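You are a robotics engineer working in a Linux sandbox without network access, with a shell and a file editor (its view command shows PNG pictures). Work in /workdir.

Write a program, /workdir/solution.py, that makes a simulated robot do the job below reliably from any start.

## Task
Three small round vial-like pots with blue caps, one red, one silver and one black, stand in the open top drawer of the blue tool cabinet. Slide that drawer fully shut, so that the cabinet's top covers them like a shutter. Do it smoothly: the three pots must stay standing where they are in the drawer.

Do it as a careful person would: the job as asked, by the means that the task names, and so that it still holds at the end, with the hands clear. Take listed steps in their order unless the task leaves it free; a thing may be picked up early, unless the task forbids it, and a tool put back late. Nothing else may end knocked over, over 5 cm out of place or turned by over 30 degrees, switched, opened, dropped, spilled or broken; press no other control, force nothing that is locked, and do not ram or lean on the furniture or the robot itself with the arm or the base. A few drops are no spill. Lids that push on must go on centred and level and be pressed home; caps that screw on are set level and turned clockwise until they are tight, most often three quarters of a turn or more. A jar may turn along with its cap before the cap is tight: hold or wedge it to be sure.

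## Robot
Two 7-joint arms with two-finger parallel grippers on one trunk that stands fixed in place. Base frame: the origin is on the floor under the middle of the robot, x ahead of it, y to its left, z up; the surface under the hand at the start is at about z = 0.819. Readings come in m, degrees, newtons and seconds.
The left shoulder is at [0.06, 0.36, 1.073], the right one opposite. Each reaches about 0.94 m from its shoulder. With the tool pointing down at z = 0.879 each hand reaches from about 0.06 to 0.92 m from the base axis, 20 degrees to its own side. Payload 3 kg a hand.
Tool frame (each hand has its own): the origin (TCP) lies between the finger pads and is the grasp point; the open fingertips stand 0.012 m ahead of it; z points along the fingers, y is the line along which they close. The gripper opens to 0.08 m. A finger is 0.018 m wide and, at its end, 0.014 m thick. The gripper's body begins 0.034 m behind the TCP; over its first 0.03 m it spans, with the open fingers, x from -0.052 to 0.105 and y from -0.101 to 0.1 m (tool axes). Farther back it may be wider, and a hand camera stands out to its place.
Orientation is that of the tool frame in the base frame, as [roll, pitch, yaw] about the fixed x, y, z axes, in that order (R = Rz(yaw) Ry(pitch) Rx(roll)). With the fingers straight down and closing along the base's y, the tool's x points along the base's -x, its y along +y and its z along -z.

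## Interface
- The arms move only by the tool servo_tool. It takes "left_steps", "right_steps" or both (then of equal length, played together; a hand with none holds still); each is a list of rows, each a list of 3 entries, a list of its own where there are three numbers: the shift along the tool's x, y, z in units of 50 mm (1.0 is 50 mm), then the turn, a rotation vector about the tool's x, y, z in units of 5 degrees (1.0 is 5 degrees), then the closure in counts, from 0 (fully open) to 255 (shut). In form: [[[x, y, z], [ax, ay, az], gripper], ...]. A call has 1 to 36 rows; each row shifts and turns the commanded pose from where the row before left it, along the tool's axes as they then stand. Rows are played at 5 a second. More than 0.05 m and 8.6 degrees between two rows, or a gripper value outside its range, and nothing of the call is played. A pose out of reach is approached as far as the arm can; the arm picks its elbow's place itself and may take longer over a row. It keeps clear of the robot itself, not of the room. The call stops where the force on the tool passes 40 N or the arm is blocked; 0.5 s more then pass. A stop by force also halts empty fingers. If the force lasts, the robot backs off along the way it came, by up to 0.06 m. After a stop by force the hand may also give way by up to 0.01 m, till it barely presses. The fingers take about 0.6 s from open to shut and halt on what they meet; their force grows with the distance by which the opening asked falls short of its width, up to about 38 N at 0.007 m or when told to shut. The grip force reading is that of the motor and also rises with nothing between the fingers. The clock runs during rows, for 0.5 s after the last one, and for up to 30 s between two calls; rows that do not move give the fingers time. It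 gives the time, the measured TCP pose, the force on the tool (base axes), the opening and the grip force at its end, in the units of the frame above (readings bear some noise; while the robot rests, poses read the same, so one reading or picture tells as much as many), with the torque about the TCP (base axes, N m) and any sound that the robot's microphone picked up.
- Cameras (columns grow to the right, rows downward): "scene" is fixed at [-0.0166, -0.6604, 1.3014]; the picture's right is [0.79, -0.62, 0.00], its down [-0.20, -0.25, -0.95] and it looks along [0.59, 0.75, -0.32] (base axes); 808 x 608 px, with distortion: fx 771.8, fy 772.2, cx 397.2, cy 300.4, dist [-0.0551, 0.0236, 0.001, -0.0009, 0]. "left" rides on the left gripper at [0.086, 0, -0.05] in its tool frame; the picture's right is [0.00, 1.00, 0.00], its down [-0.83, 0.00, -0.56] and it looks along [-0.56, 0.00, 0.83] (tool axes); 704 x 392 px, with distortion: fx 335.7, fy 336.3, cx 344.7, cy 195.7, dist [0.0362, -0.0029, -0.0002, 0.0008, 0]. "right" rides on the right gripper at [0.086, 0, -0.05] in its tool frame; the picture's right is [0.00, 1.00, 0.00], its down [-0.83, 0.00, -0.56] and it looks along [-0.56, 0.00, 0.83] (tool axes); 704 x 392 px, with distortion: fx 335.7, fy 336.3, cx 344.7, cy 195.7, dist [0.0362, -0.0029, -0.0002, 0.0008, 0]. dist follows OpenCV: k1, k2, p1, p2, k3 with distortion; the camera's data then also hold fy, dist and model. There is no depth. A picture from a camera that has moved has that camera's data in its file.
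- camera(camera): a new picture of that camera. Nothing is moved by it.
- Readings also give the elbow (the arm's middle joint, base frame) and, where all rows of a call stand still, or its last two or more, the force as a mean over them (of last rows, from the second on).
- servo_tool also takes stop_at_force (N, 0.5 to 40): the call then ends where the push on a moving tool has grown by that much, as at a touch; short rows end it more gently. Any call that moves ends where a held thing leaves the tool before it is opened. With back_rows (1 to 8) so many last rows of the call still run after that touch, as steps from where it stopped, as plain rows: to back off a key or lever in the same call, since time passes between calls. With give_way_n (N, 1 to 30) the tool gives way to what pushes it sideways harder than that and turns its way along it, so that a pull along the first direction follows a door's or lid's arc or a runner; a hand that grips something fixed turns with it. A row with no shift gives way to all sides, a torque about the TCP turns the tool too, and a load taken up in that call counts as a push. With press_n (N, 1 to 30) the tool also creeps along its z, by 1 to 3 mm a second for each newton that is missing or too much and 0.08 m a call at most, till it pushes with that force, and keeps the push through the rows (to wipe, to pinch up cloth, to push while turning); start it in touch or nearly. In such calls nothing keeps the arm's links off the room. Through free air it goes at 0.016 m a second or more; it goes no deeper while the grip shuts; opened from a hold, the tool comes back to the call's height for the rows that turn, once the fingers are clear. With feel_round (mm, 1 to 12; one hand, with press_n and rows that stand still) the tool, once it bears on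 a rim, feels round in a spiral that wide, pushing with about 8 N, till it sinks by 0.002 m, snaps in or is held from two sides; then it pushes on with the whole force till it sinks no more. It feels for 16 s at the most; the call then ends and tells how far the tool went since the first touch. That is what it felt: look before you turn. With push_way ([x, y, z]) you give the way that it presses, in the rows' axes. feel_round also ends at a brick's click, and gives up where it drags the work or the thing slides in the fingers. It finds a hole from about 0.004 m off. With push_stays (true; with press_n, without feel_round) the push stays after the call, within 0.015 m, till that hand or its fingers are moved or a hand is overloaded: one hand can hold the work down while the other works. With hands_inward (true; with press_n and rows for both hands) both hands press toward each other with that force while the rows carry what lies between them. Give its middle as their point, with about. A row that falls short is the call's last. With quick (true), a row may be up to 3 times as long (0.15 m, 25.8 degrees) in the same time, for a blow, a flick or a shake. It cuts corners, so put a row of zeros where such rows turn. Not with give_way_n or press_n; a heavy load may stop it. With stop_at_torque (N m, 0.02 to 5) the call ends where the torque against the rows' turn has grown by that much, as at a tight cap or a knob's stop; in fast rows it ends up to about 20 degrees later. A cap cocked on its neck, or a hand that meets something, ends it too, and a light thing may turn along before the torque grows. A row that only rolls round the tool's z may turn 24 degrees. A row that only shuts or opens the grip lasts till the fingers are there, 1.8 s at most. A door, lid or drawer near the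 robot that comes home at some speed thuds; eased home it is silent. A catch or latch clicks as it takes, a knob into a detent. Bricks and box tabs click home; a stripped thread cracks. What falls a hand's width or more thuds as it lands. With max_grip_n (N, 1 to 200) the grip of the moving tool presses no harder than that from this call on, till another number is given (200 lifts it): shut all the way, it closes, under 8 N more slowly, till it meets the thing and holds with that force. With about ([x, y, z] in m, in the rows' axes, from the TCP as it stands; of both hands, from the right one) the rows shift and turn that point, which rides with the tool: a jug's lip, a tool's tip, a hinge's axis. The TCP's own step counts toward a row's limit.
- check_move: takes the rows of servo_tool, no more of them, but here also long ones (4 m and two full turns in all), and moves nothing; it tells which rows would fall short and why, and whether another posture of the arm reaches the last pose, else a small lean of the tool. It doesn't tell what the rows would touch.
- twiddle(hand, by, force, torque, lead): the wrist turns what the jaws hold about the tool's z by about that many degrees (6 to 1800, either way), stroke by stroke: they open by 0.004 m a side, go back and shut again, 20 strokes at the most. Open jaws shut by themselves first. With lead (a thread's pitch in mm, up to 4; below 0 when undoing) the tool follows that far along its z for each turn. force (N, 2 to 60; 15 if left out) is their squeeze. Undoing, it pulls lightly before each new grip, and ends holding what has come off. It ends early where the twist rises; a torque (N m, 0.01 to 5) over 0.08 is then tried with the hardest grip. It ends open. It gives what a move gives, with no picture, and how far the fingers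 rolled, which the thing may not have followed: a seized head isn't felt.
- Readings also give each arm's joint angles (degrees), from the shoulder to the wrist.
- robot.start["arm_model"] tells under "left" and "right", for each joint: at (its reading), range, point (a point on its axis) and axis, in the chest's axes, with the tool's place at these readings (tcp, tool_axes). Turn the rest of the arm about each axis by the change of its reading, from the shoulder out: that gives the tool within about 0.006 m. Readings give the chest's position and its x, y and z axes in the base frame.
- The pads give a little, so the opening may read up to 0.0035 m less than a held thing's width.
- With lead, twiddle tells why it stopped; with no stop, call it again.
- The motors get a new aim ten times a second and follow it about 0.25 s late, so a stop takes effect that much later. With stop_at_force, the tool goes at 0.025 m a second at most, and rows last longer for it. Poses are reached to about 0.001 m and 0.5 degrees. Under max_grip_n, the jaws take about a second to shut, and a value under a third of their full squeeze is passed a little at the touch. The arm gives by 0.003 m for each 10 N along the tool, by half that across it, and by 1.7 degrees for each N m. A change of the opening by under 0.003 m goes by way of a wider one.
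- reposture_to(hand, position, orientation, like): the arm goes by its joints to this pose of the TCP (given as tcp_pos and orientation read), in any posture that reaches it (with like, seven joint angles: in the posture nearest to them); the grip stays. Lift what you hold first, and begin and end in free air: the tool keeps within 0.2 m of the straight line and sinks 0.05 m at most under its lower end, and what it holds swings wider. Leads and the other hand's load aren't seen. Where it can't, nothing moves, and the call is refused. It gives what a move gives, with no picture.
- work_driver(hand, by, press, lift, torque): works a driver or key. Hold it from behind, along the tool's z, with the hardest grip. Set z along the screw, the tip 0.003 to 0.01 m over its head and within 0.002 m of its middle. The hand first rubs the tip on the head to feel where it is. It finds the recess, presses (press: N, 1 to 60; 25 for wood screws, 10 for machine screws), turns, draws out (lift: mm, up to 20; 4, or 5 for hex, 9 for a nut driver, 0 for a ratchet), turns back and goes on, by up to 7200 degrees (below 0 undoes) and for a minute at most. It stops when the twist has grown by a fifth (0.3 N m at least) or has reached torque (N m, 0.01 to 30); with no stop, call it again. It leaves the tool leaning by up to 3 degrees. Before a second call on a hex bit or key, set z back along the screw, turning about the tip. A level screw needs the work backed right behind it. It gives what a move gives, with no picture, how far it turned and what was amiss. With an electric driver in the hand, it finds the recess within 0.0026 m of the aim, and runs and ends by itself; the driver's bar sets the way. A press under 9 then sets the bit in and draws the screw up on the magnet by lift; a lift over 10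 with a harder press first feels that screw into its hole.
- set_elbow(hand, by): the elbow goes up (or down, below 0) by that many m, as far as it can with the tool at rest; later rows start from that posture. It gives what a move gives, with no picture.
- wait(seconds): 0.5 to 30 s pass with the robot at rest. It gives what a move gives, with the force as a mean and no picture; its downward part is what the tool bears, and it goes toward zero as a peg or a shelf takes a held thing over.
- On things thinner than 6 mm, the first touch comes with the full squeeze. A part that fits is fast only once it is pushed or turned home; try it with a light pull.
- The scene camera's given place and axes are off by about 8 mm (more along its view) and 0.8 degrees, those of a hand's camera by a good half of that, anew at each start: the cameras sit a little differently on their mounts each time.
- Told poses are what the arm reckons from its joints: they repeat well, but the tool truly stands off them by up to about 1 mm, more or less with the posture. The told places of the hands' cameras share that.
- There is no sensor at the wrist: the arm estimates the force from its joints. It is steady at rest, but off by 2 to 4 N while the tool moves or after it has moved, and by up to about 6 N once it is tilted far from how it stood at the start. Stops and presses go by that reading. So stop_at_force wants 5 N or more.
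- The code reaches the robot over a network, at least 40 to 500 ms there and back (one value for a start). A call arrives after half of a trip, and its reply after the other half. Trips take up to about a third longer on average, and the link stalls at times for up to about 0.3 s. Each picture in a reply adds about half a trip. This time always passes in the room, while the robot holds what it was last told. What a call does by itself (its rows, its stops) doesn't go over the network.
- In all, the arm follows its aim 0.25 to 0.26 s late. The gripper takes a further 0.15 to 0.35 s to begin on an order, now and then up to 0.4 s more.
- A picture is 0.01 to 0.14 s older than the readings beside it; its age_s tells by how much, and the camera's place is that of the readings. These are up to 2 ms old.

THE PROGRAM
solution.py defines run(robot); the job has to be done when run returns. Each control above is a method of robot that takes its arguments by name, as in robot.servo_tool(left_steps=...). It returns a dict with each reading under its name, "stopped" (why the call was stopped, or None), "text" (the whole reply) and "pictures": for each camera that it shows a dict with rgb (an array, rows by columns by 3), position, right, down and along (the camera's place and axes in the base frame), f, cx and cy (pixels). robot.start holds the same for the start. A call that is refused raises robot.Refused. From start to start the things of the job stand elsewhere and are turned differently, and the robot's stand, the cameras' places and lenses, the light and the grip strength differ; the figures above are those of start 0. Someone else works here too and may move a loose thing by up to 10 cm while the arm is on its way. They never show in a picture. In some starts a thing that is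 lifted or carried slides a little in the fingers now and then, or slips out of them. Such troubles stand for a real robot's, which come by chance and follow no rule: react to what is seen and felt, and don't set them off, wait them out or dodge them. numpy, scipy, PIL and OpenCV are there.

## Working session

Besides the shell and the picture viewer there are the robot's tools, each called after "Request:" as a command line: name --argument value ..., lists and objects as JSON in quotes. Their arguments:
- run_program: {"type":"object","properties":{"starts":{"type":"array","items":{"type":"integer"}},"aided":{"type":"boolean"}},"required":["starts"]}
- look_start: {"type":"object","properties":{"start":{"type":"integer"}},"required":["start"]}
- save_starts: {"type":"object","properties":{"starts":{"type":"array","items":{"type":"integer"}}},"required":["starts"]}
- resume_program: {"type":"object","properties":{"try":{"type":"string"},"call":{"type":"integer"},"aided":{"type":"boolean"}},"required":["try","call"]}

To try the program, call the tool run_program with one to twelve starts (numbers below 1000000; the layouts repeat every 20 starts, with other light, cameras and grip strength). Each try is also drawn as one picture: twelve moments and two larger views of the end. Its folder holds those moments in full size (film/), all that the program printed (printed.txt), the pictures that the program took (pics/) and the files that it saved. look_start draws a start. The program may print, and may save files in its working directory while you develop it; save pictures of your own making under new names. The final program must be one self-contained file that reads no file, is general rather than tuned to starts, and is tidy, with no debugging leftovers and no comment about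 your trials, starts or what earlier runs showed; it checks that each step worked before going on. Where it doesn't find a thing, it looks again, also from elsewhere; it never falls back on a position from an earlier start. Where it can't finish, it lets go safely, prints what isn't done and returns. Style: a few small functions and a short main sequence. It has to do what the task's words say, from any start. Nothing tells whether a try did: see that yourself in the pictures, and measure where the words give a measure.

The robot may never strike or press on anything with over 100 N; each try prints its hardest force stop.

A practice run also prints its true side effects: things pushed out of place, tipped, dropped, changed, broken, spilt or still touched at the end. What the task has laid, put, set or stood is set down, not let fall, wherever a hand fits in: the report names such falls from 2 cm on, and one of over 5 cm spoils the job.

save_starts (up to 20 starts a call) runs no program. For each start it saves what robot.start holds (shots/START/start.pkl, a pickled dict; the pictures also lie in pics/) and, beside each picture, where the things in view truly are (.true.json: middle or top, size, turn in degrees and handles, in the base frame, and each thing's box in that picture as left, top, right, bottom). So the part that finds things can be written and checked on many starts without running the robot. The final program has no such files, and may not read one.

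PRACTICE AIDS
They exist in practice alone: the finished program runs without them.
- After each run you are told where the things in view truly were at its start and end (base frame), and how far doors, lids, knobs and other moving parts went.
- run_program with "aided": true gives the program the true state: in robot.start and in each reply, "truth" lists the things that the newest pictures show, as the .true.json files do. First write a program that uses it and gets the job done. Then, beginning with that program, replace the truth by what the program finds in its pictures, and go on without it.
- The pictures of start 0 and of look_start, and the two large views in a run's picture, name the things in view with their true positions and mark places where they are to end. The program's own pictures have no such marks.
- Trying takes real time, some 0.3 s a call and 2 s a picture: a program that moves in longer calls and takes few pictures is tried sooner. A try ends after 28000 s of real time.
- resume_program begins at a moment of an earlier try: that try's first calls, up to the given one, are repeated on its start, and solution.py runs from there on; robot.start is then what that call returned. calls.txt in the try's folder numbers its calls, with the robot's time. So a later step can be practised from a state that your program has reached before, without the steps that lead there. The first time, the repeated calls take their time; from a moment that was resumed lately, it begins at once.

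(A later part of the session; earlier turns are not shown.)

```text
5.2 [0.2596, 0.0298, 1.3008] [179.9, 4.8, 180.0] [-0.5, 2.7, 0.2] [19.4, -35.5, 27.4, 114.5, 12.2, 94.2, 44.1] None None
7.3 [0.2422, 0.0294, 1.0997] [179.9, 15.1, -179.9] [-0.8, 1.4, 0.9] [23.8, -45.6, 38.3, 150.0, 16.0, 60.4, 48.0] None None
8.8 [0.2823, -0.0007, 1.0004] [-179.8, 29.9, -180.0] [-1.6, 1.5, 1.7] [8.7, -36.8, 60.7, 157.3, 8.5, 30.2, 60.4] None None
12.9 [0.2836, 0.0003, 0.9143] [-179.9, 30.3, 179.8] [-1.5, 0.2, 1.7] [-10.5, -30.3, 82.7, 160.0, 4.2, 14.7, 69.4] None None
28.8 [0.6123, 0.0018, 0.914] [-179.9, 30.4, 179.9] [-3.5, 0.0, 2.2] [-104.7, -31.2, 138.5, 120.9, 1.4, 11.2, 40.9] stopped in row 28 (left hand): the force on the tool changed by as much as was asked; the commanded pose now lies on the row's line, as far along as the tool got click
['stopped', 'text', 'time_s', 'left_tcp_pos', 'left_orientation', 'left_ft_force', 'left_wrist_torque', 'left_finger_gap', 'left_grip_force', 'left_joint angles', 'left_elbow', 'right_tcp_pos', 'right_orientation', 'right_ft_force', 'right_wrist_torque', 'right_finger_gap', 'right_grip_force', 'right_joint angles', 'right_elbow', "left joints allow a turn about the tool's z of", 'chest position', 'chest axes', 'heard', 'stopped in row 28 (left hand)', 'truth', 'pictures']
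30.4 [0.582, 0.002, 0.9144] [-179.9, 30.4, 179.9] [-1.3, 1.2, 1.1] [-98.0, -29.2, 134.0, 126.0, 0.4, 9.7, 43.5] None None
31.6 [0.5838, -0.0007, 0.9994] [179.9, 29.7, -179.9] [-1.6, 0.6, -0.6] [-89.1, -20.1, 123.8, 123.7, -5.8, 21.4, 45.1] None None
33.3 [0.5476, 0.0006, 1.1198] [180.0, 15.3, 179.9] [-0.2, -0.6, -1.2] [-80.0, -3.9, 117.4, 112.7, -7.3, 53.6, 41.4] None None
34.6 [0.5475, -0.0006, 1.2007] [-179.7, 0.1, 179.8] [-0.7, -0.1, -2.0] [-92.9, -13.9, 122.1, 89.0, 12.0, 83.4, 28.5] None None

start 8: the program ran to its end; ended at 36 s after 17 calls; force stops 0; side effects: none; picture: runs/003_start8/film.png
truly, at the start (base frame, m): top tool cabinet drawer middle [0.434, 0.05, 0.852], slid to 0.3 (shut 0.0, open 0.375); capped workpiece middle [0.56, -0.04, 0.831], turned -90.0 degrees; capped workpiece middle [0.56, -0.11, 0.831], turned -90.0 degrees; capped workpiece middle [0.56, -0.18, 0.831], turned -90.0 degrees; cap middle [0.56, -0.18, 0.847], turned -90.0 degrees; cap middle [0.56, -0.11, 0.847], turned -90.0 degrees; hex key set middle [0.628, -0.101, 0.833], turned -68.0 degrees; cap middle [0.56, -0.04, 0.847], turned -90.0 degrees; flat screwdriver middle [0.625, 0.117, 0.834], turned -59.0 degrees; stubby screwdriver middle [0.45, 0.28, 0.835], turned -98.0 degrees; stubby screwdriver middle [0.465, 0.091, 0.835], turned -64.0 degrees
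truly, at the end (base frame, m): top tool cabinet drawer middle [0.734, 0.05, 0.852], slid to -0.0 (shut 0.0, open 0.375)
truly, parts that move: top tool cabinet drawer slides from 0 (shut) to 375 (open) mm: 300 at the start, -0 to 300 on the way, -0 at the end; second tool cabinet drawer slides from 0 (shut) to 375 (open) mm: 0 at the start, 0 to 0 on the way, 0 at the end; third tool cabinet drawer slides from 0 (shut) to 375 (open) mm: 0 at the start, 0 to 0 on the way, 0 at the end
3.2 [0.2604, 0.1507, 1.3] [179.8, 4.9, -179.9] [0.4, -1.2, -0.6] [14.6, -50.6, 17.8, 125.6, 11.5, 98.9, 29.0] None None
4.8 [0.2591, 0.0295, 1.301] [179.9, 5.0, 179.7] [-1.4, 1.5, 1.3] [12.8, -37.9, 31.1, 114.5, 15.4, 95.0, 40.5] None None
7.0 [0.2402, 0.0294, 1.0993] [-179.6, 15.1, -179.6] [0.2, 1.0, 0.5] [18.0, -49.7, 43.1, 149.9, 22.4, 62.1, 43.3] None None
8.6 [0.233, -0.0002, 1.0002] [179.6, 30.1, 179.8] [0.7, 1.2, 1.1] [12.7, -47.6, 66.3, 158.4, 22.9, 37.5, 55.9] None None
12.8 [0.2326, 0.0004, 0.9153] [-179.5, 29.9, -179.8] [-0.9, 1.4, 2.4] [0.7, -38.5, 84.1, 161.6, 24.6, 20.9, 61.6] None None
28.9 [0.5621, -0.0015, 0.9152] [-179.6, 29.6, -179.9] [-0.9, 1.3, 1.2] [-88.8, -30.8, 127.9, 128.2, 14.2, 10.7, 34.5] stopped in row 28 (left hand): the force on the tool changed by as much as was asked; the commanded pose now lies on the row's line, as far along as the tool got click
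['stopped', 'text', 'time_s', 'left_tcp_pos', 'left_orientation', 'left_ft_force', 'left_wrist_torque', 'left_finger_gap', 'left_grip_force', 'left_joint angles', 'left_elbow', 'right_tcp_pos', 'right_orientation', 'right_ft_force', 'right_wrist_torque', 'right_finger_gap', 'right_grip_force', 'right_joint angles', 'right_elbow', "left joints allow a turn about the tool's z of", 'chest position', 'chest axes', 'heard', 'stopped in row 28 (left hand)', 'truth', 'pictures']
30.4 [0.5332, -0.0005, 0.9153] [-179.6, 29.6, -179.9] [0.6, 0.6, 1.2] [-81.6, -29.4, 123.4, 132.8, 13.7, 9.6, 36.8] None None
31.7 [0.5319, -0.0006, 0.9996] [-179.8, 30.0, 179.9] [0.5, 0.8, 0.6] [-63.5, -24.0, 102.9, 132.0, 7.9, 20.0, 38.2] None None
33.5 [0.4976, -0.001, 1.1197] [179.8, 15.3, -180.0] [0.5, -0.7, 0.9] [-36.0, -17.4, 73.0, 119.8, 8.8, 53.5, 33.5] None None
35.7 [0.4971, -0.001, 1.2005] [179.9, 0.1, 179.9] [-0.6, -0.3, -0.6] [-39.0, 3.9, 80.8, 98.5, -4.1, 80.8, 42.3] None None

start 9: the program ran to its end; ended at 22 s after 17 calls; force stops 2, the hardest at 40 N; side effects: none; picture: runs/003_start9/film.png
truly, at the start (base frame, m): top tool cabinet drawer middle [0.434, 0.05, 0.852], slid to 0.3 (shut 0.0, open 0.375); capped workpiece middle [0.548, -0.04, 0.831], turned -90.0 degrees; capped workpiece middle [0.548, -0.11, 0.831], turned -90.0 degrees; capped workpiece middle [0.548, -0.18, 0.831], turned -90.0 degrees; cap middle [0.548, -0.11, 0.847], turned -90.0 degrees; cap middle [0.548, -0.18, 0.847], turned -90.0 degrees; cap middle [0.548, -0.04, 0.847], turned -90.0 degrees; hex key set middle [0.628, -0.101, 0.833], turned -68.0 degrees; flat screwdriver middle [0.613, 0.117, 0.834], turned -59.0 degrees; stubby screwdriver middle [0.453,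 0.091, 0.835], turned -64.0 degrees; stubby screwdriver middle [0.438, 0.28, 0.835], turned -98.0 degrees; second tool cabinet drawer middle [0.734, 0.05, 0.726], slid to 0.0 (shut 0.0, open 0.375)
truly, at the end (base frame, m): top tool cabinet drawer middle [0.487, 0.05, 0.852], slid to 0.2464 (shut 0.0, open 0.375); capped workpiece middle [0.597, -0.04, 0.831], turned -90.0 degrees; capped workpiece middle [0.599, -0.11, 0.831], turned -90.0 degrees; capped workpiece middle [0.597, -0.18, 0.831], turned -90.0 degrees; cap middle [0.597, -0.04, 0.847], turned -90.0 degrees; stubby screwdriver middle [0.506, 0.091, 0.835], turned -64.0 degrees; cap middle [0.599, -0.11, 0.847], turned -90.0 degrees; cap middle [0.597, -0.18, 0.847], turned -90.0 degrees; hex key set middle [0.68, -0.101, 0.833], turned -68.0 degrees; flat screwdriver middle [0.666, 0.117, 0.834], turned -59.0 degrees
truly, parts that move: top tool cabinet drawer slides from 0 (shut) to 375 (open) mm: 300 at the start, 246.4 to 300 on the way, 246.4 at the end; second tool cabinet drawer slides from 0 (shut) to 375 (open) mm: 0 at the start, 0 to 0 on the way, 0 at the end
4.2 [0.2601, 0.1504, 1.3001] [179.8, 4.6, -179.9] [2.2, 0.0, 2.2] [10.5, -51.4, 19.7, 125.3, 13.4, 99.9, 26.6] None None
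5.7 [0.2598, 0.0298, 1.3004] [-179.9, 5.5, 179.9] [2.4, 0.4, 2.1] [8.4, -39.8, 33.4, 114.6, 17.6, 95.3, 38.3] None None
7.8 [0.2393, 0.0301, 1.0997] [-180.0, 14.9, -180.0] [0.2, 1.1, 0.5] [14.2, -52.6, 45.9, 149.4, 26.2, 64.2, 39.6] None None
9.4 [0.2334, 0.0001, 1.0005] [-179.9, 30.0, -179.8] [1.7, 0.9, -0.8] [10.5, -51.5, 69.0, 158.0, 29.8, 39.2, 51.2] None None
13.5 [0.2334, -0.0003, 0.9147] [-179.9, 30.0, 179.7] [1.7, -0.1, 2.1] [-0.7, -42.9, 87.4, 160.5, 34.5, 23.3, 54.4] None None
15.5 [0.2628, 0.0001, 0.9144] [-180.0, 30.0, 179.7] [1.0, -0.7, 2.0] [-7.4, -40.5, 88.8, 159.4, 33.1, 20.0, 51.4] stopped in row 2 (left hand): the force on the tool passed its limit at 40 N (the readings are from after the stop); the commanded pose is now the measured one None
['stopped', 'text', 'time_s', 'left_tcp_pos', 'left_orientation', 'left_ft_force', 'left_wrist_torque', 'left_finger_gap', 'left_grip_force', 'left_joint angles', 'left_elbow', 'right_tcp_pos', 'right_orientation', 'right_ft_force', 'right_wrist_torque', 'right_finger_gap', 'right_grip_force', 'right_joint angles', 'right_elbow', "left joints allow a turn about the tool's z of", 'chest position', 'chest axes', 'stops so far', 'stopped in row 2 (left hand)', 'truth', 'pictures']
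16.8 [0.2329, -0.0, 0.9142] [-179.9, 30.1, 179.8] [4.0, 0.7, 0.8] [-0.7, -42.8, 87.5, 160.6, 34.2, 23.1, 54.7] None None
18.3 [0.3259, 0.0008, 0.9406] [-180.0, 30.0, 179.7] [1.9, 1.8, 1.3] [-16.5, -37.2, 85.4, 155.6, 28.4, 18.8, 44.8] stopped in row 5 (left hand): the force on the tool passed its limit at 40 N (the readings are from after the stop); the commanded pose is now the measured one None
21.0 [0.498, -0.0005, 1.1197] [179.9, 14.8, 179.9] [0.7, -0.4, 1.9] [-38.5, -19.5, 74.6, 119.5, 12.2, 54.2, 31.0] None None
22.3 [0.4977, -0.0008, 1.1997] [179.8, 0.5, -179.9] [-0.5, 0.5, 0.9] [-57.1, -10.4, 90.8, 98.6, 10.2, 81.1, 32.2] None None

start 10: the program ran to its end; ended at 35 s after 17 calls; force stops 0; side effects: none; picture: runs/003_start10/film.png
truly, at the start (base frame, m): top tool cabinet drawer middle [0.584, -0.05, 0.852], slid to 0.3 (shut 0.0, open 0.375); capped workpiece middle [0.674, -0.14, 0.831], turned -90.0 degrees; capped workpiece middle [0.674, -0.21, 0.831], turned -90.0 degrees; capped workpiece middle [0.674, -0.28, 0.831], turned -90.0 degrees; cap middle [0.674, -0.28, 0.847], turned -90.0 degrees; cap middle [0.674, -0.21, 0.847], turned -90.0 degrees; stubby screwdriver middle [0.564, 0.18, 0.835], turned -98.0 degrees; cap middle [0.674, -0.14, 0.847], turned -90.0 degrees; flat screwdriver middle [0.739, 0.017, 0.834], turned -59.0 degrees; stubby screwdriver middle [0.579, -0.009, 0.835], turned -64.0 degrees; hex key set middle [0.778, -0.201, 0.833], turned -68.0 degrees
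truly, at the end (base frame, m): top tool cabinet drawer middle [0.884, -0.05, 0.852], slid to -0.0 (shut 0.0, open 0.375)
truly, parts that move: top tool cabinet drawer slides from 0 (shut) to 375 (open) mm: 300 at the start, -0 to 300 on the way, -0 at the end; second tool cabinet drawer slides from 0 (shut) to 375 (open) mm: 0 at the start, 0 to 0 on the way, 0 at the end
3.6 [0.2604, 0.1501, 1.3] [180.0, 5.0, -180.0] [3.1, -0.9, 1.1] [21.7, -49.2, 14.4, 125.9, 8.3, 97.9, 33.1] None None
5.1 [0.2593, 0.0299, 1.3006] [179.9, 4.9, -180.0] [3.0, 0.2, -1.1] [20.2, -35.4, 26.9, 114.7, 11.8, 94.0, 44.4] None None
7.2 [0.2405, 0.0306, 1.0999] [-179.9, 15.1, 180.0] [2.4, -0.3, 1.9] [24.7, -45.7, 37.6, 150.3, 15.7, 60.3, 48.2] None None
9.2 [0.3828, -0.0004, 0.9996] [-179.8, 29.9, -179.7] [1.2, -2.1, 1.8] [-10.3, -24.0, 64.0, 150.0, -6.8, 23.1, 61.1] None None
13.2 [0.3828, 0.0001, 0.9152] [179.8, 29.9, 179.8] [1.6, -1.0, 1.7] [-40.0, -22.6, 94.0, 151.5, -13.9, 10.3, 70.9] None None
29.3 [0.7122, -0.0001, 0.9162] [179.8, 29.8, 179.9] [2.1, 0.6, 0.7] [-122.5, -40.2, 149.4, 100.4, 4.6, 19.1, 33.3] stopped in row 29 (left hand): the force on the tool changed by as much as was asked; the commanded pose now lies on the row's line, as far along as the tool got click
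['stopped', 'text', 'time_s', 'left_tcp_pos', 'left_orientation', 'left_ft_force', 'left_wrist_torque', 'left_finger_gap', 'left_grip_force', 'left_joint angles', 'left_elbow', 'right_tcp_pos', 'right_orientation', 'right_ft_force', 'right_wrist_torque', 'right_finger_gap', 'right_grip_force', 'right_joint angles', 'right_elbow', "left joints allow a turn about the tool's z of", 'chest position', 'chest axes', 'heard', 'stopped in row 29 (left hand)', 'truth', 'pictures']
30.8 [0.683, -0.0001, 0.9158] [179.8, 29.9, 179.8] [3.3, -1.6, 1.2] [-117.8, -37.2, 146.7, 106.8, 4.0, 16.6, 35.0] None None
32.0 [0.6821, -0.0003, 1.0003] [179.8, 29.8, 179.7] [2.2, -1.0, 0.4] [-114.6, -28.9, 142.9, 105.8, 0.1, 25.4, 35.3] None None
33.8 [0.6476, -0.0, 1.1202] [-179.7, 15.4, -179.9] [1.4, 0.1, 2.0] [-111.6, -20.5, 139.1, 93.7, 6.7, 57.2, 28.0] None None
35.0 [0.6484, -0.0001, 1.1996] [-179.9, 0.2, -179.9] [1.6, -0.3, 0.8] [-123.8, -32.1, 140.6, 60.7, 19.8, 93.0, 22.6] None None

start 11: the program ran to its end; ended at 35 s after 17 calls; force stops 0; side effects: none; picture: runs/003_start11/film.png
truly, at the start (base frame, m): top tool cabinet drawer middle [0.434, 0.05, 0.852], slid to 0.3 (shut 0.0, open 0.375); capped workpiece middle [0.491, -0.075, 0.831], turned -90.0 degrees; capped workpiece middle [0.491, -0.145, 0.831], turned -90.0 degrees; capped workpiece middle [0.491, -0.215, 0.831], turned -90.0 degrees; flat screwdriver middle [0.556, 0.082, 0.834], turned -59.0 degrees; stubby screwdriver middle [0.396, 0.056, 0.835], turned -64.0 degrees; hex key set middle [0.628, -0.101, 0.833], turned -68.0 degrees; cap middle [0.491, -0.145, 0.847], turned -90.0 degrees; cap middle [0.491, -0.215, 0.847], turned -90.0 degrees; cap middle [0.491, -0.075, 0.847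], turned -90.0 degrees
truly, at the end (base frame, m): top tool cabinet drawer middle [0.734, 0.05, 0.852], slid to -0.0 (shut 0.0, open 0.375)
truly, parts that move: top tool cabinet drawer slides from 0 (shut) to 375 (open) mm: 300 at the start, -0 to 300 on the way, -0 at the end; second tool cabinet drawer slides from 0 (shut) to 375 (open) mm: 0 at the start, 0 to 0 on the way, 0 at the end; third tool cabinet drawer slides from 0 (shut) to 375 (open) mm: 0 at the start, 0 to 0 on the way, 0 at the end
3.4 [0.2611, 0.1501, 1.2989] [-180.0, 4.9, -180.0] [-0.5, 0.7, -0.8] [13.7, -50.8, 18.2, 125.7, 12.0, 98.9, 28.3] None None
5.0 [0.2587, 0.0299, 1.301] [179.9, 5.2, -180.0] [-0.4, 1.2, -0.2] [11.7, -38.4, 31.7, 114.5, 15.8, 95.1, 40.3] None None
7.0 [0.2404, 0.0299, 1.0997] [-179.7, 14.8, -179.7] [-0.6, -0.1, -0.2] [17.3, -50.0, 43.5, 149.7, 23.1, 62.6, 42.4] None None
8.5 [0.2334, 0.0001, 0.9999] [179.7, 30.1, 179.8] [-0.5, 0.1, 0.5] [12.4, -48.3, 66.8, 158.5, 24.2, 37.6, 55.1] None None
12.6 [0.2333, -0.0003, 0.9152] [179.8, 30.1, 179.8] [-1.4, -0.9, 0.9] [-0.2, -40.1, 85.5, 161.0, 27.4, 22.1, 59.5] None None
28.8 [0.5621, -0.001, 0.9151] [179.7, 29.8, 179.8] [-1.9, -1.1, -0.4] [-87.0, -32.1, 126.4, 128.0, 17.0, 11.2, 32.5] stopped in row 29 (left hand): the force on the tool changed by as much as was asked; the commanded pose now lies on the row's line, as far along as the tool got click
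['stopped', 'text', 'time_s', 'left_tcp_pos', 'left_orientation', 'left_ft_force', 'left_wrist_torque', 'left_finger_gap', 'left_grip_force', 'left_joint angles', 'left_elbow', 'right_tcp_pos', 'right_orientation', 'right_ft_force', 'right_wrist_torque', 'right_finger_gap', 'right_grip_force', 'right_joint angles', 'right_elbow', "left joints allow a turn about the tool's z of", 'chest position', 'chest axes', 'heard', 'stopped in row 29 (left hand)', 'truth', 'pictures']
30.2 [0.5325, -0.0013, 0.9143] [-179.7, 30.0, 180.0] [-1.3, -1.0, 0.9] [-80.2, -30.7, 122.5, 132.7, 17.0, 9.5, 34.7] None None
31.4 [0.532, -0.0006, 1.0001] [179.8, 29.8, 179.6] [-0.5, -0.9, -0.4] [-63.0, -25.4, 102.5, 131.6, 11.1, 20.7, 35.7] None None
33.1 [0.4979, 0.0004, 1.1201] [179.8, 15.3, -179.8] [0.3, 0.8, 0.3] [-37.4, -18.9, 73.8, 119.8, 10.8, 53.7, 32.2] None None
34.4 [0.4992, -0.0003, 1.1999] [180.0, 0.1, 179.9] [0.0, 0.4, -1.0] [-60.3, -7.4, 95.5, 98.2, 7.4, 81.1, 34.0] None None

start 13: the program ran to its end; ended at 41 s after 17 calls; force stops 0; side effects: none; picture: runs/003_start13/film.png
truly, at the start (base frame, m): top tool cabinet drawer middle [0.534, 0.1, 0.852], slid to 0.3 (shut 0.0, open 0.375); capped workpiece middle [0.591, -0.024, 0.831], turned -90.0 degrees; capped workpiece middle [0.591, -0.094, 0.831], turned -90.0 degrees; capped workpiece middle [0.591, -0.164, 0.831], turned -90.0 degrees; stubby screwdriver middle [0.481, 0.297, 0.835], turned -98.0 degrees; cap middle [0.591, -0.164, 0.847], turned -90.0 degrees; cap middle [0.591, -0.094, 0.847], turned -90.0 degrees; cap middle [0.591, -0.024, 0.847], turned -90.0 degrees; hex key set middle [0.728, -0.051, 0.833], turned -68.0 degrees; stubby screwdriver middle [0.496, 0.107, 0.835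], turned -64.0 degrees; flat screwdriver middle [0.656, 0.134, 0.834], turned -59.0 degrees
truly, at the end (base frame, m): top tool cabinet drawer middle [0.834, 0.1, 0.852], slid to -0.0 (shut 0.0, open 0.375)
truly, parts that move: top tool cabinet drawer slides from 0 (shut) to 375 (open) mm: 300 at the start, -0 to 300 on the way, -0 at the end; second tool cabinet drawer slides from 0 (shut) to 375 (open) mm: 0 at the start, 0 to 0 on the way, 0 at the end; third tool cabinet drawer slides from 0 (shut) to 375 (open) mm: 0 at the start, 0 to 0 on the way, 0 at the end
3.6 [0.2596, 0.1497, 1.2997] [-180.0, 4.9, 179.8] [1.3, 0.3, -0.5] [11.6, -51.5, 19.3, 125.7, 13.1, 99.3, 27.0] None None
5.3 [0.2601, 0.0295, 1.3009] [179.9, 5.1, 180.0] [-0.4, -0.1, 0.7] [9.2, -39.0, 33.0, 114.2, 17.0, 95.6, 39.0] None None
8.2 [0.2401, 0.0299, 1.0996] [-179.9, 15.1, -179.7] [0.9, -0.6, 1.5] [15.4, -51.5, 45.1, 149.6, 24.9, 63.4, 41.0] None None
10.7 [0.3321, 0.0503, 0.9996] [180.0, 29.7, 179.8] [0.1, 0.4, 0.5] [0.6, -41.5, 61.9, 161.2, 23.6, 26.5, 40.3] None None
15.6 [0.3339, 0.0495, 0.9149] [-179.8, 30.3, -179.6] [0.5, -0.2, 0.2] [-17.4, -31.4, 83.8, 163.4, 21.6, 8.7, 48.0] None None
31.7 [0.662, 0.0484, 0.9142] [-179.7, 30.2, -179.6] [0.1, 0.5, -0.1] [-111.7, -34.1, 140.2, 117.0, 15.3, 11.1, 24.2] stopped in row 28 (left hand): the force on the tool changed by as much as was asked; the commanded pose now lies on the row's line, as far along as the tool got click
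['stopped', 'text', 'time_s', 'left_tcp_pos', 'left_orientation', 'left_ft_force', 'left_wrist_torque', 'left_finger_gap', 'left_grip_force', 'left_joint angles', 'left_elbow', 'right_tcp_pos', 'right_orientation', 'right_ft_force', 'right_wrist_torque', 'right_finger_gap', 'right_grip_force', 'right_joint angles', 'right_elbow', "left joints allow a turn about the tool's z of", 'chest position', 'chest axes', 'heard', 'stopped in row 28 (left hand)', 'truth', 'pictures']
34.0 [0.6321, 0.0482, 0.9141] [-179.7, 30.3, -179.7] [1.4, 0.2, -1.1] [-106.0, -31.6, 136.7, 122.7, 14.8, 9.1, 26.0] None None
35.5 [0.6331, 0.05, 0.9996] [179.6, 30.1, 179.5] [1.6, -0.1, -1.3] [-94.7, -24.1, 123.2, 121.7, 8.9, 19.3, 27.3] None None
38.1 [0.5985, 0.0501, 1.1201] [179.9, 14.8, 179.9] [0.9, 0.9, -0.5] [-86.3, -9.5, 114.9, 109.7, 1.6, 53.3, 29.1] None None
40.3 [0.5987, 0.0498, 1.1994] [-179.9, 0.2, -179.6] [1.0, 0.7, 0.6] [-100.4, -19.3, 119.8, 84.9, 16.7, 85.2, 19.9] None None

start 14: the program ran to its end; ended at 35 s after 17 calls; force stops 0; side effects: none; picture: runs/003_start14/film.png
truly, at the start (base frame, m): top tool cabinet drawer middle [0.484, 0.05, 0.852], slid to 0.3 (shut 0.0, open 0.375); capped workpiece middle [0.572, -0.04, 0.831], turned -90.0 degrees; capped workpiece middle [0.572, -0.11, 0.831], turned -90.0 degrees; capped workpiece middle [0.572, -0.18, 0.831], turned -90.0 degrees; cap middle [0.572, -0.18, 0.847], turned -90.0 degrees; cap middle [0.572, -0.11, 0.847], turned -90.0 degrees; hex key set middle [0.678, -0.101, 0.833], turned -68.0 degrees; cap middle [0.572, -0.04, 0.847], turned -90.0 degrees; stubby screwdriver middle [0.462, 0.28, 0.835], turned -98.0 degrees; stubby screwdriver middle [0.477, 0.091, 0.835], turned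 -64.0 degrees; flat screwdriver middle [0.637, 0.117, 0.834], turned -59.0 degrees
truly, at the end (base frame, m): top tool cabinet drawer middle [0.784, 0.05, 0.852], slid to -0.0 (shut 0.0, open 0.375)
truly, parts that move: top tool cabinet drawer slides from 0 (shut) to 375 (open) mm: 300 at the start, -0 to 300 on the way, -0 at the end; second tool cabinet drawer slides from 0 (shut) to 375 (open) mm: 0 at the start, 0 to 0 on the way, 0 at the end; third tool cabinet drawer slides from 0 (shut) to 375 (open) mm: 0 at the start, 0 to 0 on the way, 0 at the end
3.4 [0.2597, 0.1498, 1.2997] [-179.9, 5.1, 179.9] [1.0, 1.6, -0.4] [15.2, -50.8, 17.6, 125.9, 11.4, 98.6, 29.2] None None
4.8 [0.2595, 0.0302, 1.3002] [179.8, 5.0, 180.0] [2.7, 2.9, 0.4] [13.2, -37.7, 30.9, 114.5, 15.1, 94.9, 41.0] None None
6.9 [0.2407, 0.0295, 1.1002] [179.7, 15.0, 179.9] [1.4, 1.0, -0.8] [18.3, -49.1, 42.8, 149.5, 21.5, 62.4, 43.5] None None
8.4 [0.2826, 0.0001, 1.0001] [-179.8, 29.8, -179.9] [1.6, 2.5, 0.4] [4.9, -41.2, 65.7, 156.9, 18.5, 31.4, 53.3] None None
12.5 [0.2831, -0.0007, 0.9153] [-179.6, 30.4, -179.8] [1.9, 2.0, -0.2] [-11.2, -34.1, 86.3, 159.5, 17.4, 15.5, 60.3] None None
28.7 [0.6124, -0.0009, 0.914] [-179.8, 30.2, -179.9] [-0.5, 2.1, 1.1] [-100.2, -33.8, 134.9, 120.1, 12.7, 12.1, 32.8] stopped in row 30 (left hand): the force on the tool changed by as much as was asked; the commanded pose now lies on the row's line, as far along as the tool got click
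['stopped', 'text', 'time_s', 'left_tcp_pos', 'left_orientation', 'left_ft_force', 'left_wrist_torque', 'left_finger_gap', 'left_grip_force', 'left_joint angles', 'left_elbow', 'right_tcp_pos', 'right_orientation', 'right_ft_force', 'right_wrist_torque', 'right_finger_gap', 'right_grip_force', 'right_joint angles', 'right_elbow', "left joints allow a turn about the tool's z of", 'chest position', 'chest axes', 'heard', 'stopped in row 30 (left hand)', 'truth', 'pictures']
30.2 [0.5835, -0.0006, 0.9137] [-179.7, 30.2, -179.9] [1.8, 1.5, 1.5] [-94.1, -31.9, 131.2, 125.2, 12.2, 10.6, 34.9] None None
31.4 [0.5821, 0.0, 1.0001] [-179.9, 30.1, -180.0] [2.7, 1.4, 0.0] [-81.2, -24.4, 116.3, 124.4, 6.5, 20.8, 36.3] None None
33.1 [0.5482, -0.0009, 1.1203] [179.8, 15.0, 179.8] [1.3, 2.4, 0.1] [-69.6, -7.5, 105.8, 112.0, -2.3, 54.0, 38.1] None None
34.4 [0.5483, 0.0003, 1.2007] [180.0, 0.1, -179.8] [1.1, 0.6, -0.6] [-86.0, -18.1, 112.0, 88.5, 16.8, 84.6, 25.7] None None

start 15: the program ran to its end; ended at 37 s after 17 calls; force stops 0; side effects: none; picture: runs/003_start15/film.png
truly, at the start (base frame, m): top tool cabinet drawer middle [0.584, -0.05, 0.852], slid to 0.3 (shut 0.0, open 0.375); capped workpiece middle [0.607, -0.14, 0.831], turned -90.0 degrees; capped workpiece middle [0.607, -0.21, 0.831], turned -90.0 degrees; capped workpiece middle [0.607, -0.28, 0.831], turned -90.0 degrees; stubby screwdriver middle [0.497, 0.18, 0.835], turned -98.0 degrees; cap middle [0.607, -0.28, 0.847], turned -90.0 degrees; cap middle [0.607, -0.21, 0.847], turned -90.0 degrees; cap middle [0.607, -0.14, 0.847], turned -90.0 degrees; stubby screwdriver middle [0.513, -0.01, 0.835], turned -66.0 degrees; flat screwdriver middle [0.672, 0.017, 0.834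], turned -59.0 degrees; hex key set middle [0.778, -0.201, 0.833], turned -68.0 degrees
truly, at the end (base frame, m): top tool cabinet drawer middle [0.884, -0.05, 0.852], slid to -0.0 (shut 0.0, open 0.375)
truly, parts that move: top tool cabinet drawer slides from 0 (shut) to 375 (open) mm: 300 at the start, -0 to 300 on the way, -0 at the end; second tool cabinet drawer slides from 0 (shut) to 375 (open) mm: 0 at the start, 0 to 0 on the way, 0 at the end; third tool cabinet drawer slides from 0 (shut) to 375 (open) mm: 0 at the start, 0 to 0 on the way, 0 at the end
3.0 [0.2597, 0.1505, 1.3] [179.7, 5.2, 179.9] [-0.3, 1.3, -1.1] [18.9, -49.8, 15.9, 125.8, 9.4, 98.3, 31.4] None None
4.7 [0.2605, 0.0293, 1.3001] [-179.9, 5.0, 180.0] [-0.8, 0.7, 0.4] [17.2, -36.3, 28.7, 114.7, 13.3, 94.1, 42.9] None None
7.2 [0.2393, 0.0291, 1.1003] [-179.9, 15.0, 179.9] [-1.5, 0.8, 0.6] [22.4, -46.9, 39.6, 150.0, 18.1, 61.1, 46.4] None None
9.3 [0.3815, 0.0005, 0.9998] [-180.0, 29.9, -179.7] [-1.8, 1.9, -0.2] [-12.0, -26.0, 66.4, 150.1, -1.7, 23.3, 57.4] None None
13.7 [0.3836, 0.0004, 0.9147] [-179.9, 30.0, 179.8] [-1.9, 0.7, -1.2] [-39.9, -24.3, 95.0, 151.9, -7.2, 9.4, 65.9] None None
29.9 [0.7119, 0.0013, 0.9142] [179.9, 29.5, 179.8] [-3.1, 2.5, -0.8] [-123.0, -40.2, 149.9, 100.5, 4.8, 19.1, 32.9] stopped in row 28 (left hand): the force on the tool changed by as much as was asked; the commanded pose now lies on the row's line, as far along as the tool got click
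['stopped', 'text', 'time_s', 'left_tcp_pos', 'left_orientation', 'left_ft_force', 'left_wrist_torque', 'left_finger_gap', 'left_grip_force', 'left_joint angles', 'left_elbow', 'right_tcp_pos', 'right_orientation', 'right_ft_force', 'right_wrist_torque', 'right_finger_gap', 'right_grip_force', 'right_joint angles', 'right_elbow', "left joints allow a turn about the tool's z of", 'chest position', 'chest axes', 'heard', 'stopped in row 28 (left hand)', 'truth', 'pictures']
31.6 [0.6821, 0.0009, 0.915] [-179.7, 29.9, 180.0] [-1.1, 0.8, -0.6] [-118.1, -37.0, 147.1, 107.3, 4.3, 16.0, 34.8] None None
33.0 [0.6833, -0.0004, 1.0004] [179.9, 30.2, 179.7] [-1.1, 1.9, -0.3] [-114.6, -29.1, 142.8, 105.9, 0.1, 24.9, 35.3] None None
35.1 [0.6482, 0.0006, 1.1197] [179.8, 14.8, -180.0] [-0.2, 0.8, -1.3] [-112.0, -20.9, 139.2, 92.9, 6.9, 58.3, 27.7] None None
36.6 [0.6474, -0.0008, 1.1998] [-179.7, 0.3, -179.7] [-0.5, 0.9, -1.4] [-121.5, -32.8, 136.7, 61.1, 22.0, 93.1, 21.8] None None

start 19: the program ran to its end; ended at 35 s after 17 calls; force stops 0; side effects: none; picture: runs/003_start19/film.png
truly, at the start (base frame, m): top tool cabinet drawer middle [0.434, 0.05, 0.852], slid to 0.3 (shut 0.0, open 0.375); capped workpiece middle [0.524, -0.04, 0.831], turned -90.0 degrees; capped workpiece middle [0.524, -0.11, 0.831], turned -90.0 degrees; capped workpiece middle [0.524, -0.18, 0.831], turned -90.0 degrees; cap middle [0.524, -0.11, 0.847], turned -90.0 degrees; cap middle [0.524, -0.18, 0.847], turned -90.0 degrees; hex key set middle [0.628, -0.101, 0.833], turned -68.0 degrees; flat screwdriver middle [0.589, 0.117, 0.834], turned -59.0 degrees; cap middle [0.524, -0.04, 0.847], turned -90.0 degrees; stubby screwdriver middle [0.414, 0.28, 0.835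], turned -98.0 degrees; stubby screwdriver middle [0.429, 0.091, 0.835], turned -64.0 degrees
truly, at the end (base frame, m): top tool cabinet drawer middle [0.734, 0.05, 0.852], slid to -0.0 (shut 0.0, open 0.375)
truly, parts that move: top tool cabinet drawer slides from 0 (shut) to 375 (open) mm: 300 at the start, -0 to 300 on the way, -0 at the end; second tool cabinet drawer slides from 0 (shut) to 375 (open) mm: 0 at the start, 0 to 0 on the way, 0 at the end; third tool cabinet drawer slides from 0 (shut) to 375 (open) mm: 0 at the start, 0 to 0 on the way, 0 at the end
4.3 [0.2605, 0.1494, 1.3008] [-179.9, 4.9, 179.8] [0.6, 1.2, 0.2] [15.2, -50.3, 17.5, 125.5, 11.4, 98.8, 29.2] None None
5.7 [0.2606, 0.0296, 1.3] [179.8, 4.9, -179.6] [0.8, 2.0, -0.5] [13.1, -37.5, 31.0, 114.4, 15.0, 95.0, 41.4] None None
7.8 [0.2402, 0.0305, 1.099] [179.9, 15.2, 179.9] [1.1, 1.1, 0.2] [18.7, -49.3, 42.6, 150.0, 21.5, 62.0, 43.5] None None
9.2 [0.2326, -0.0006, 1.0013] [-179.8, 30.0, -180.0] [0.3, 1.9, 1.5] [13.3, -47.0, 65.6, 158.6, 22.2, 37.1, 56.5] None None
13.4 [0.2328, -0.0002, 0.9145] [-179.8, 29.9, 179.9] [0.7, 2.6, 0.9] [0.3, -38.0, 84.2, 161.5, 23.2, 20.8, 62.5] None None
29.4 [0.5623, 0.0008, 0.9151] [-179.9, 29.7, 179.9] [-0.3, 2.7, 3.4] [-88.9, -30.5, 127.8, 128.5, 12.9, 10.5, 35.2] stopped in row 29 (left hand): the force on the tool changed by as much as was asked; the commanded pose now lies on the row's line, as far along as the tool got click
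['stopped', 'text', 'time_s', 'left_tcp_pos', 'left_orientation', 'left_ft_force', 'left_wrist_torque', 'left_finger_gap', 'left_grip_force', 'left_joint angles', 'left_elbow', 'right_tcp_pos', 'right_orientation', 'right_ft_force', 'right_wrist_torque', 'right_finger_gap', 'right_grip_force', 'right_joint angles', 'right_elbow', "left joints allow a turn about the tool's z of", 'chest position', 'chest axes', 'heard', 'stopped in row 29 (left hand)', 'truth', 'pictures']
30.9 [0.5331, 0.0018, 0.915] [-179.9, 29.7, 179.9] [2.1, 1.0, 1.8] [-81.7, -29.2, 123.2, 133.1, 12.4, 9.5, 37.6] None None
32.1 [0.5323, -0.0002, 0.9998] [-180.0, 30.2, -179.9] [2.3, 2.5, 1.2] [-63.6, -23.9, 102.9, 132.0, 6.8, 20.0, 39.3] None None
33.8 [0.4984, -0.0007, 1.1197] [-180.0, 15.2, -179.9] [2.3, 1.2, 0.4] [-35.6, -16.8, 72.7, 119.8, 8.3, 53.4, 33.9] None None
35.0 [0.4974, -0.0009, 1.2] [-179.9, 0.0, 180.0] [-0.6, 0.4, -0.5] [-37.1, 3.3, 78.4, 98.6, -3.2, 80.7, 41.7] None None
```

```bash
cd /workdir; cat > data.py <<'E'
import pickle,glob,re
def load(pat='runs/003_start*'):
    out={}
    for f in sorted(glob.glob(pat+'/log.pkl'),key=lambda f:int(re.search(r'start(\d+)',f).group(1))):
        d,L=pickle.load(open(f,'rb'))
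        out[int(re.search(r'start(\d+)',f).group(1))]=(d,[p for c,p in L if c!='scene'])
    return out
E
python3 -c "
import cv2,numpy as np,data
D=data.load()
for k,n in ((0,'a'),(1,'b'),(2,'c'),(4,'d')):
    ims=[cv2.putText(cv2.resize(L[k]['rgb'][::-1,::-1,::-1],(528,294),interpolation=cv2.INTER_AREA),str(s),(5,20),0,0.7,(0,255,255),2) for s,(d,L) in D.items()]
    cv2.imwrite(f'view/{n}.png',np.vstack([np.hstack(ims[i:i+3]) for i in range(0,12,3)]))
"
```

```text
(no output)
```

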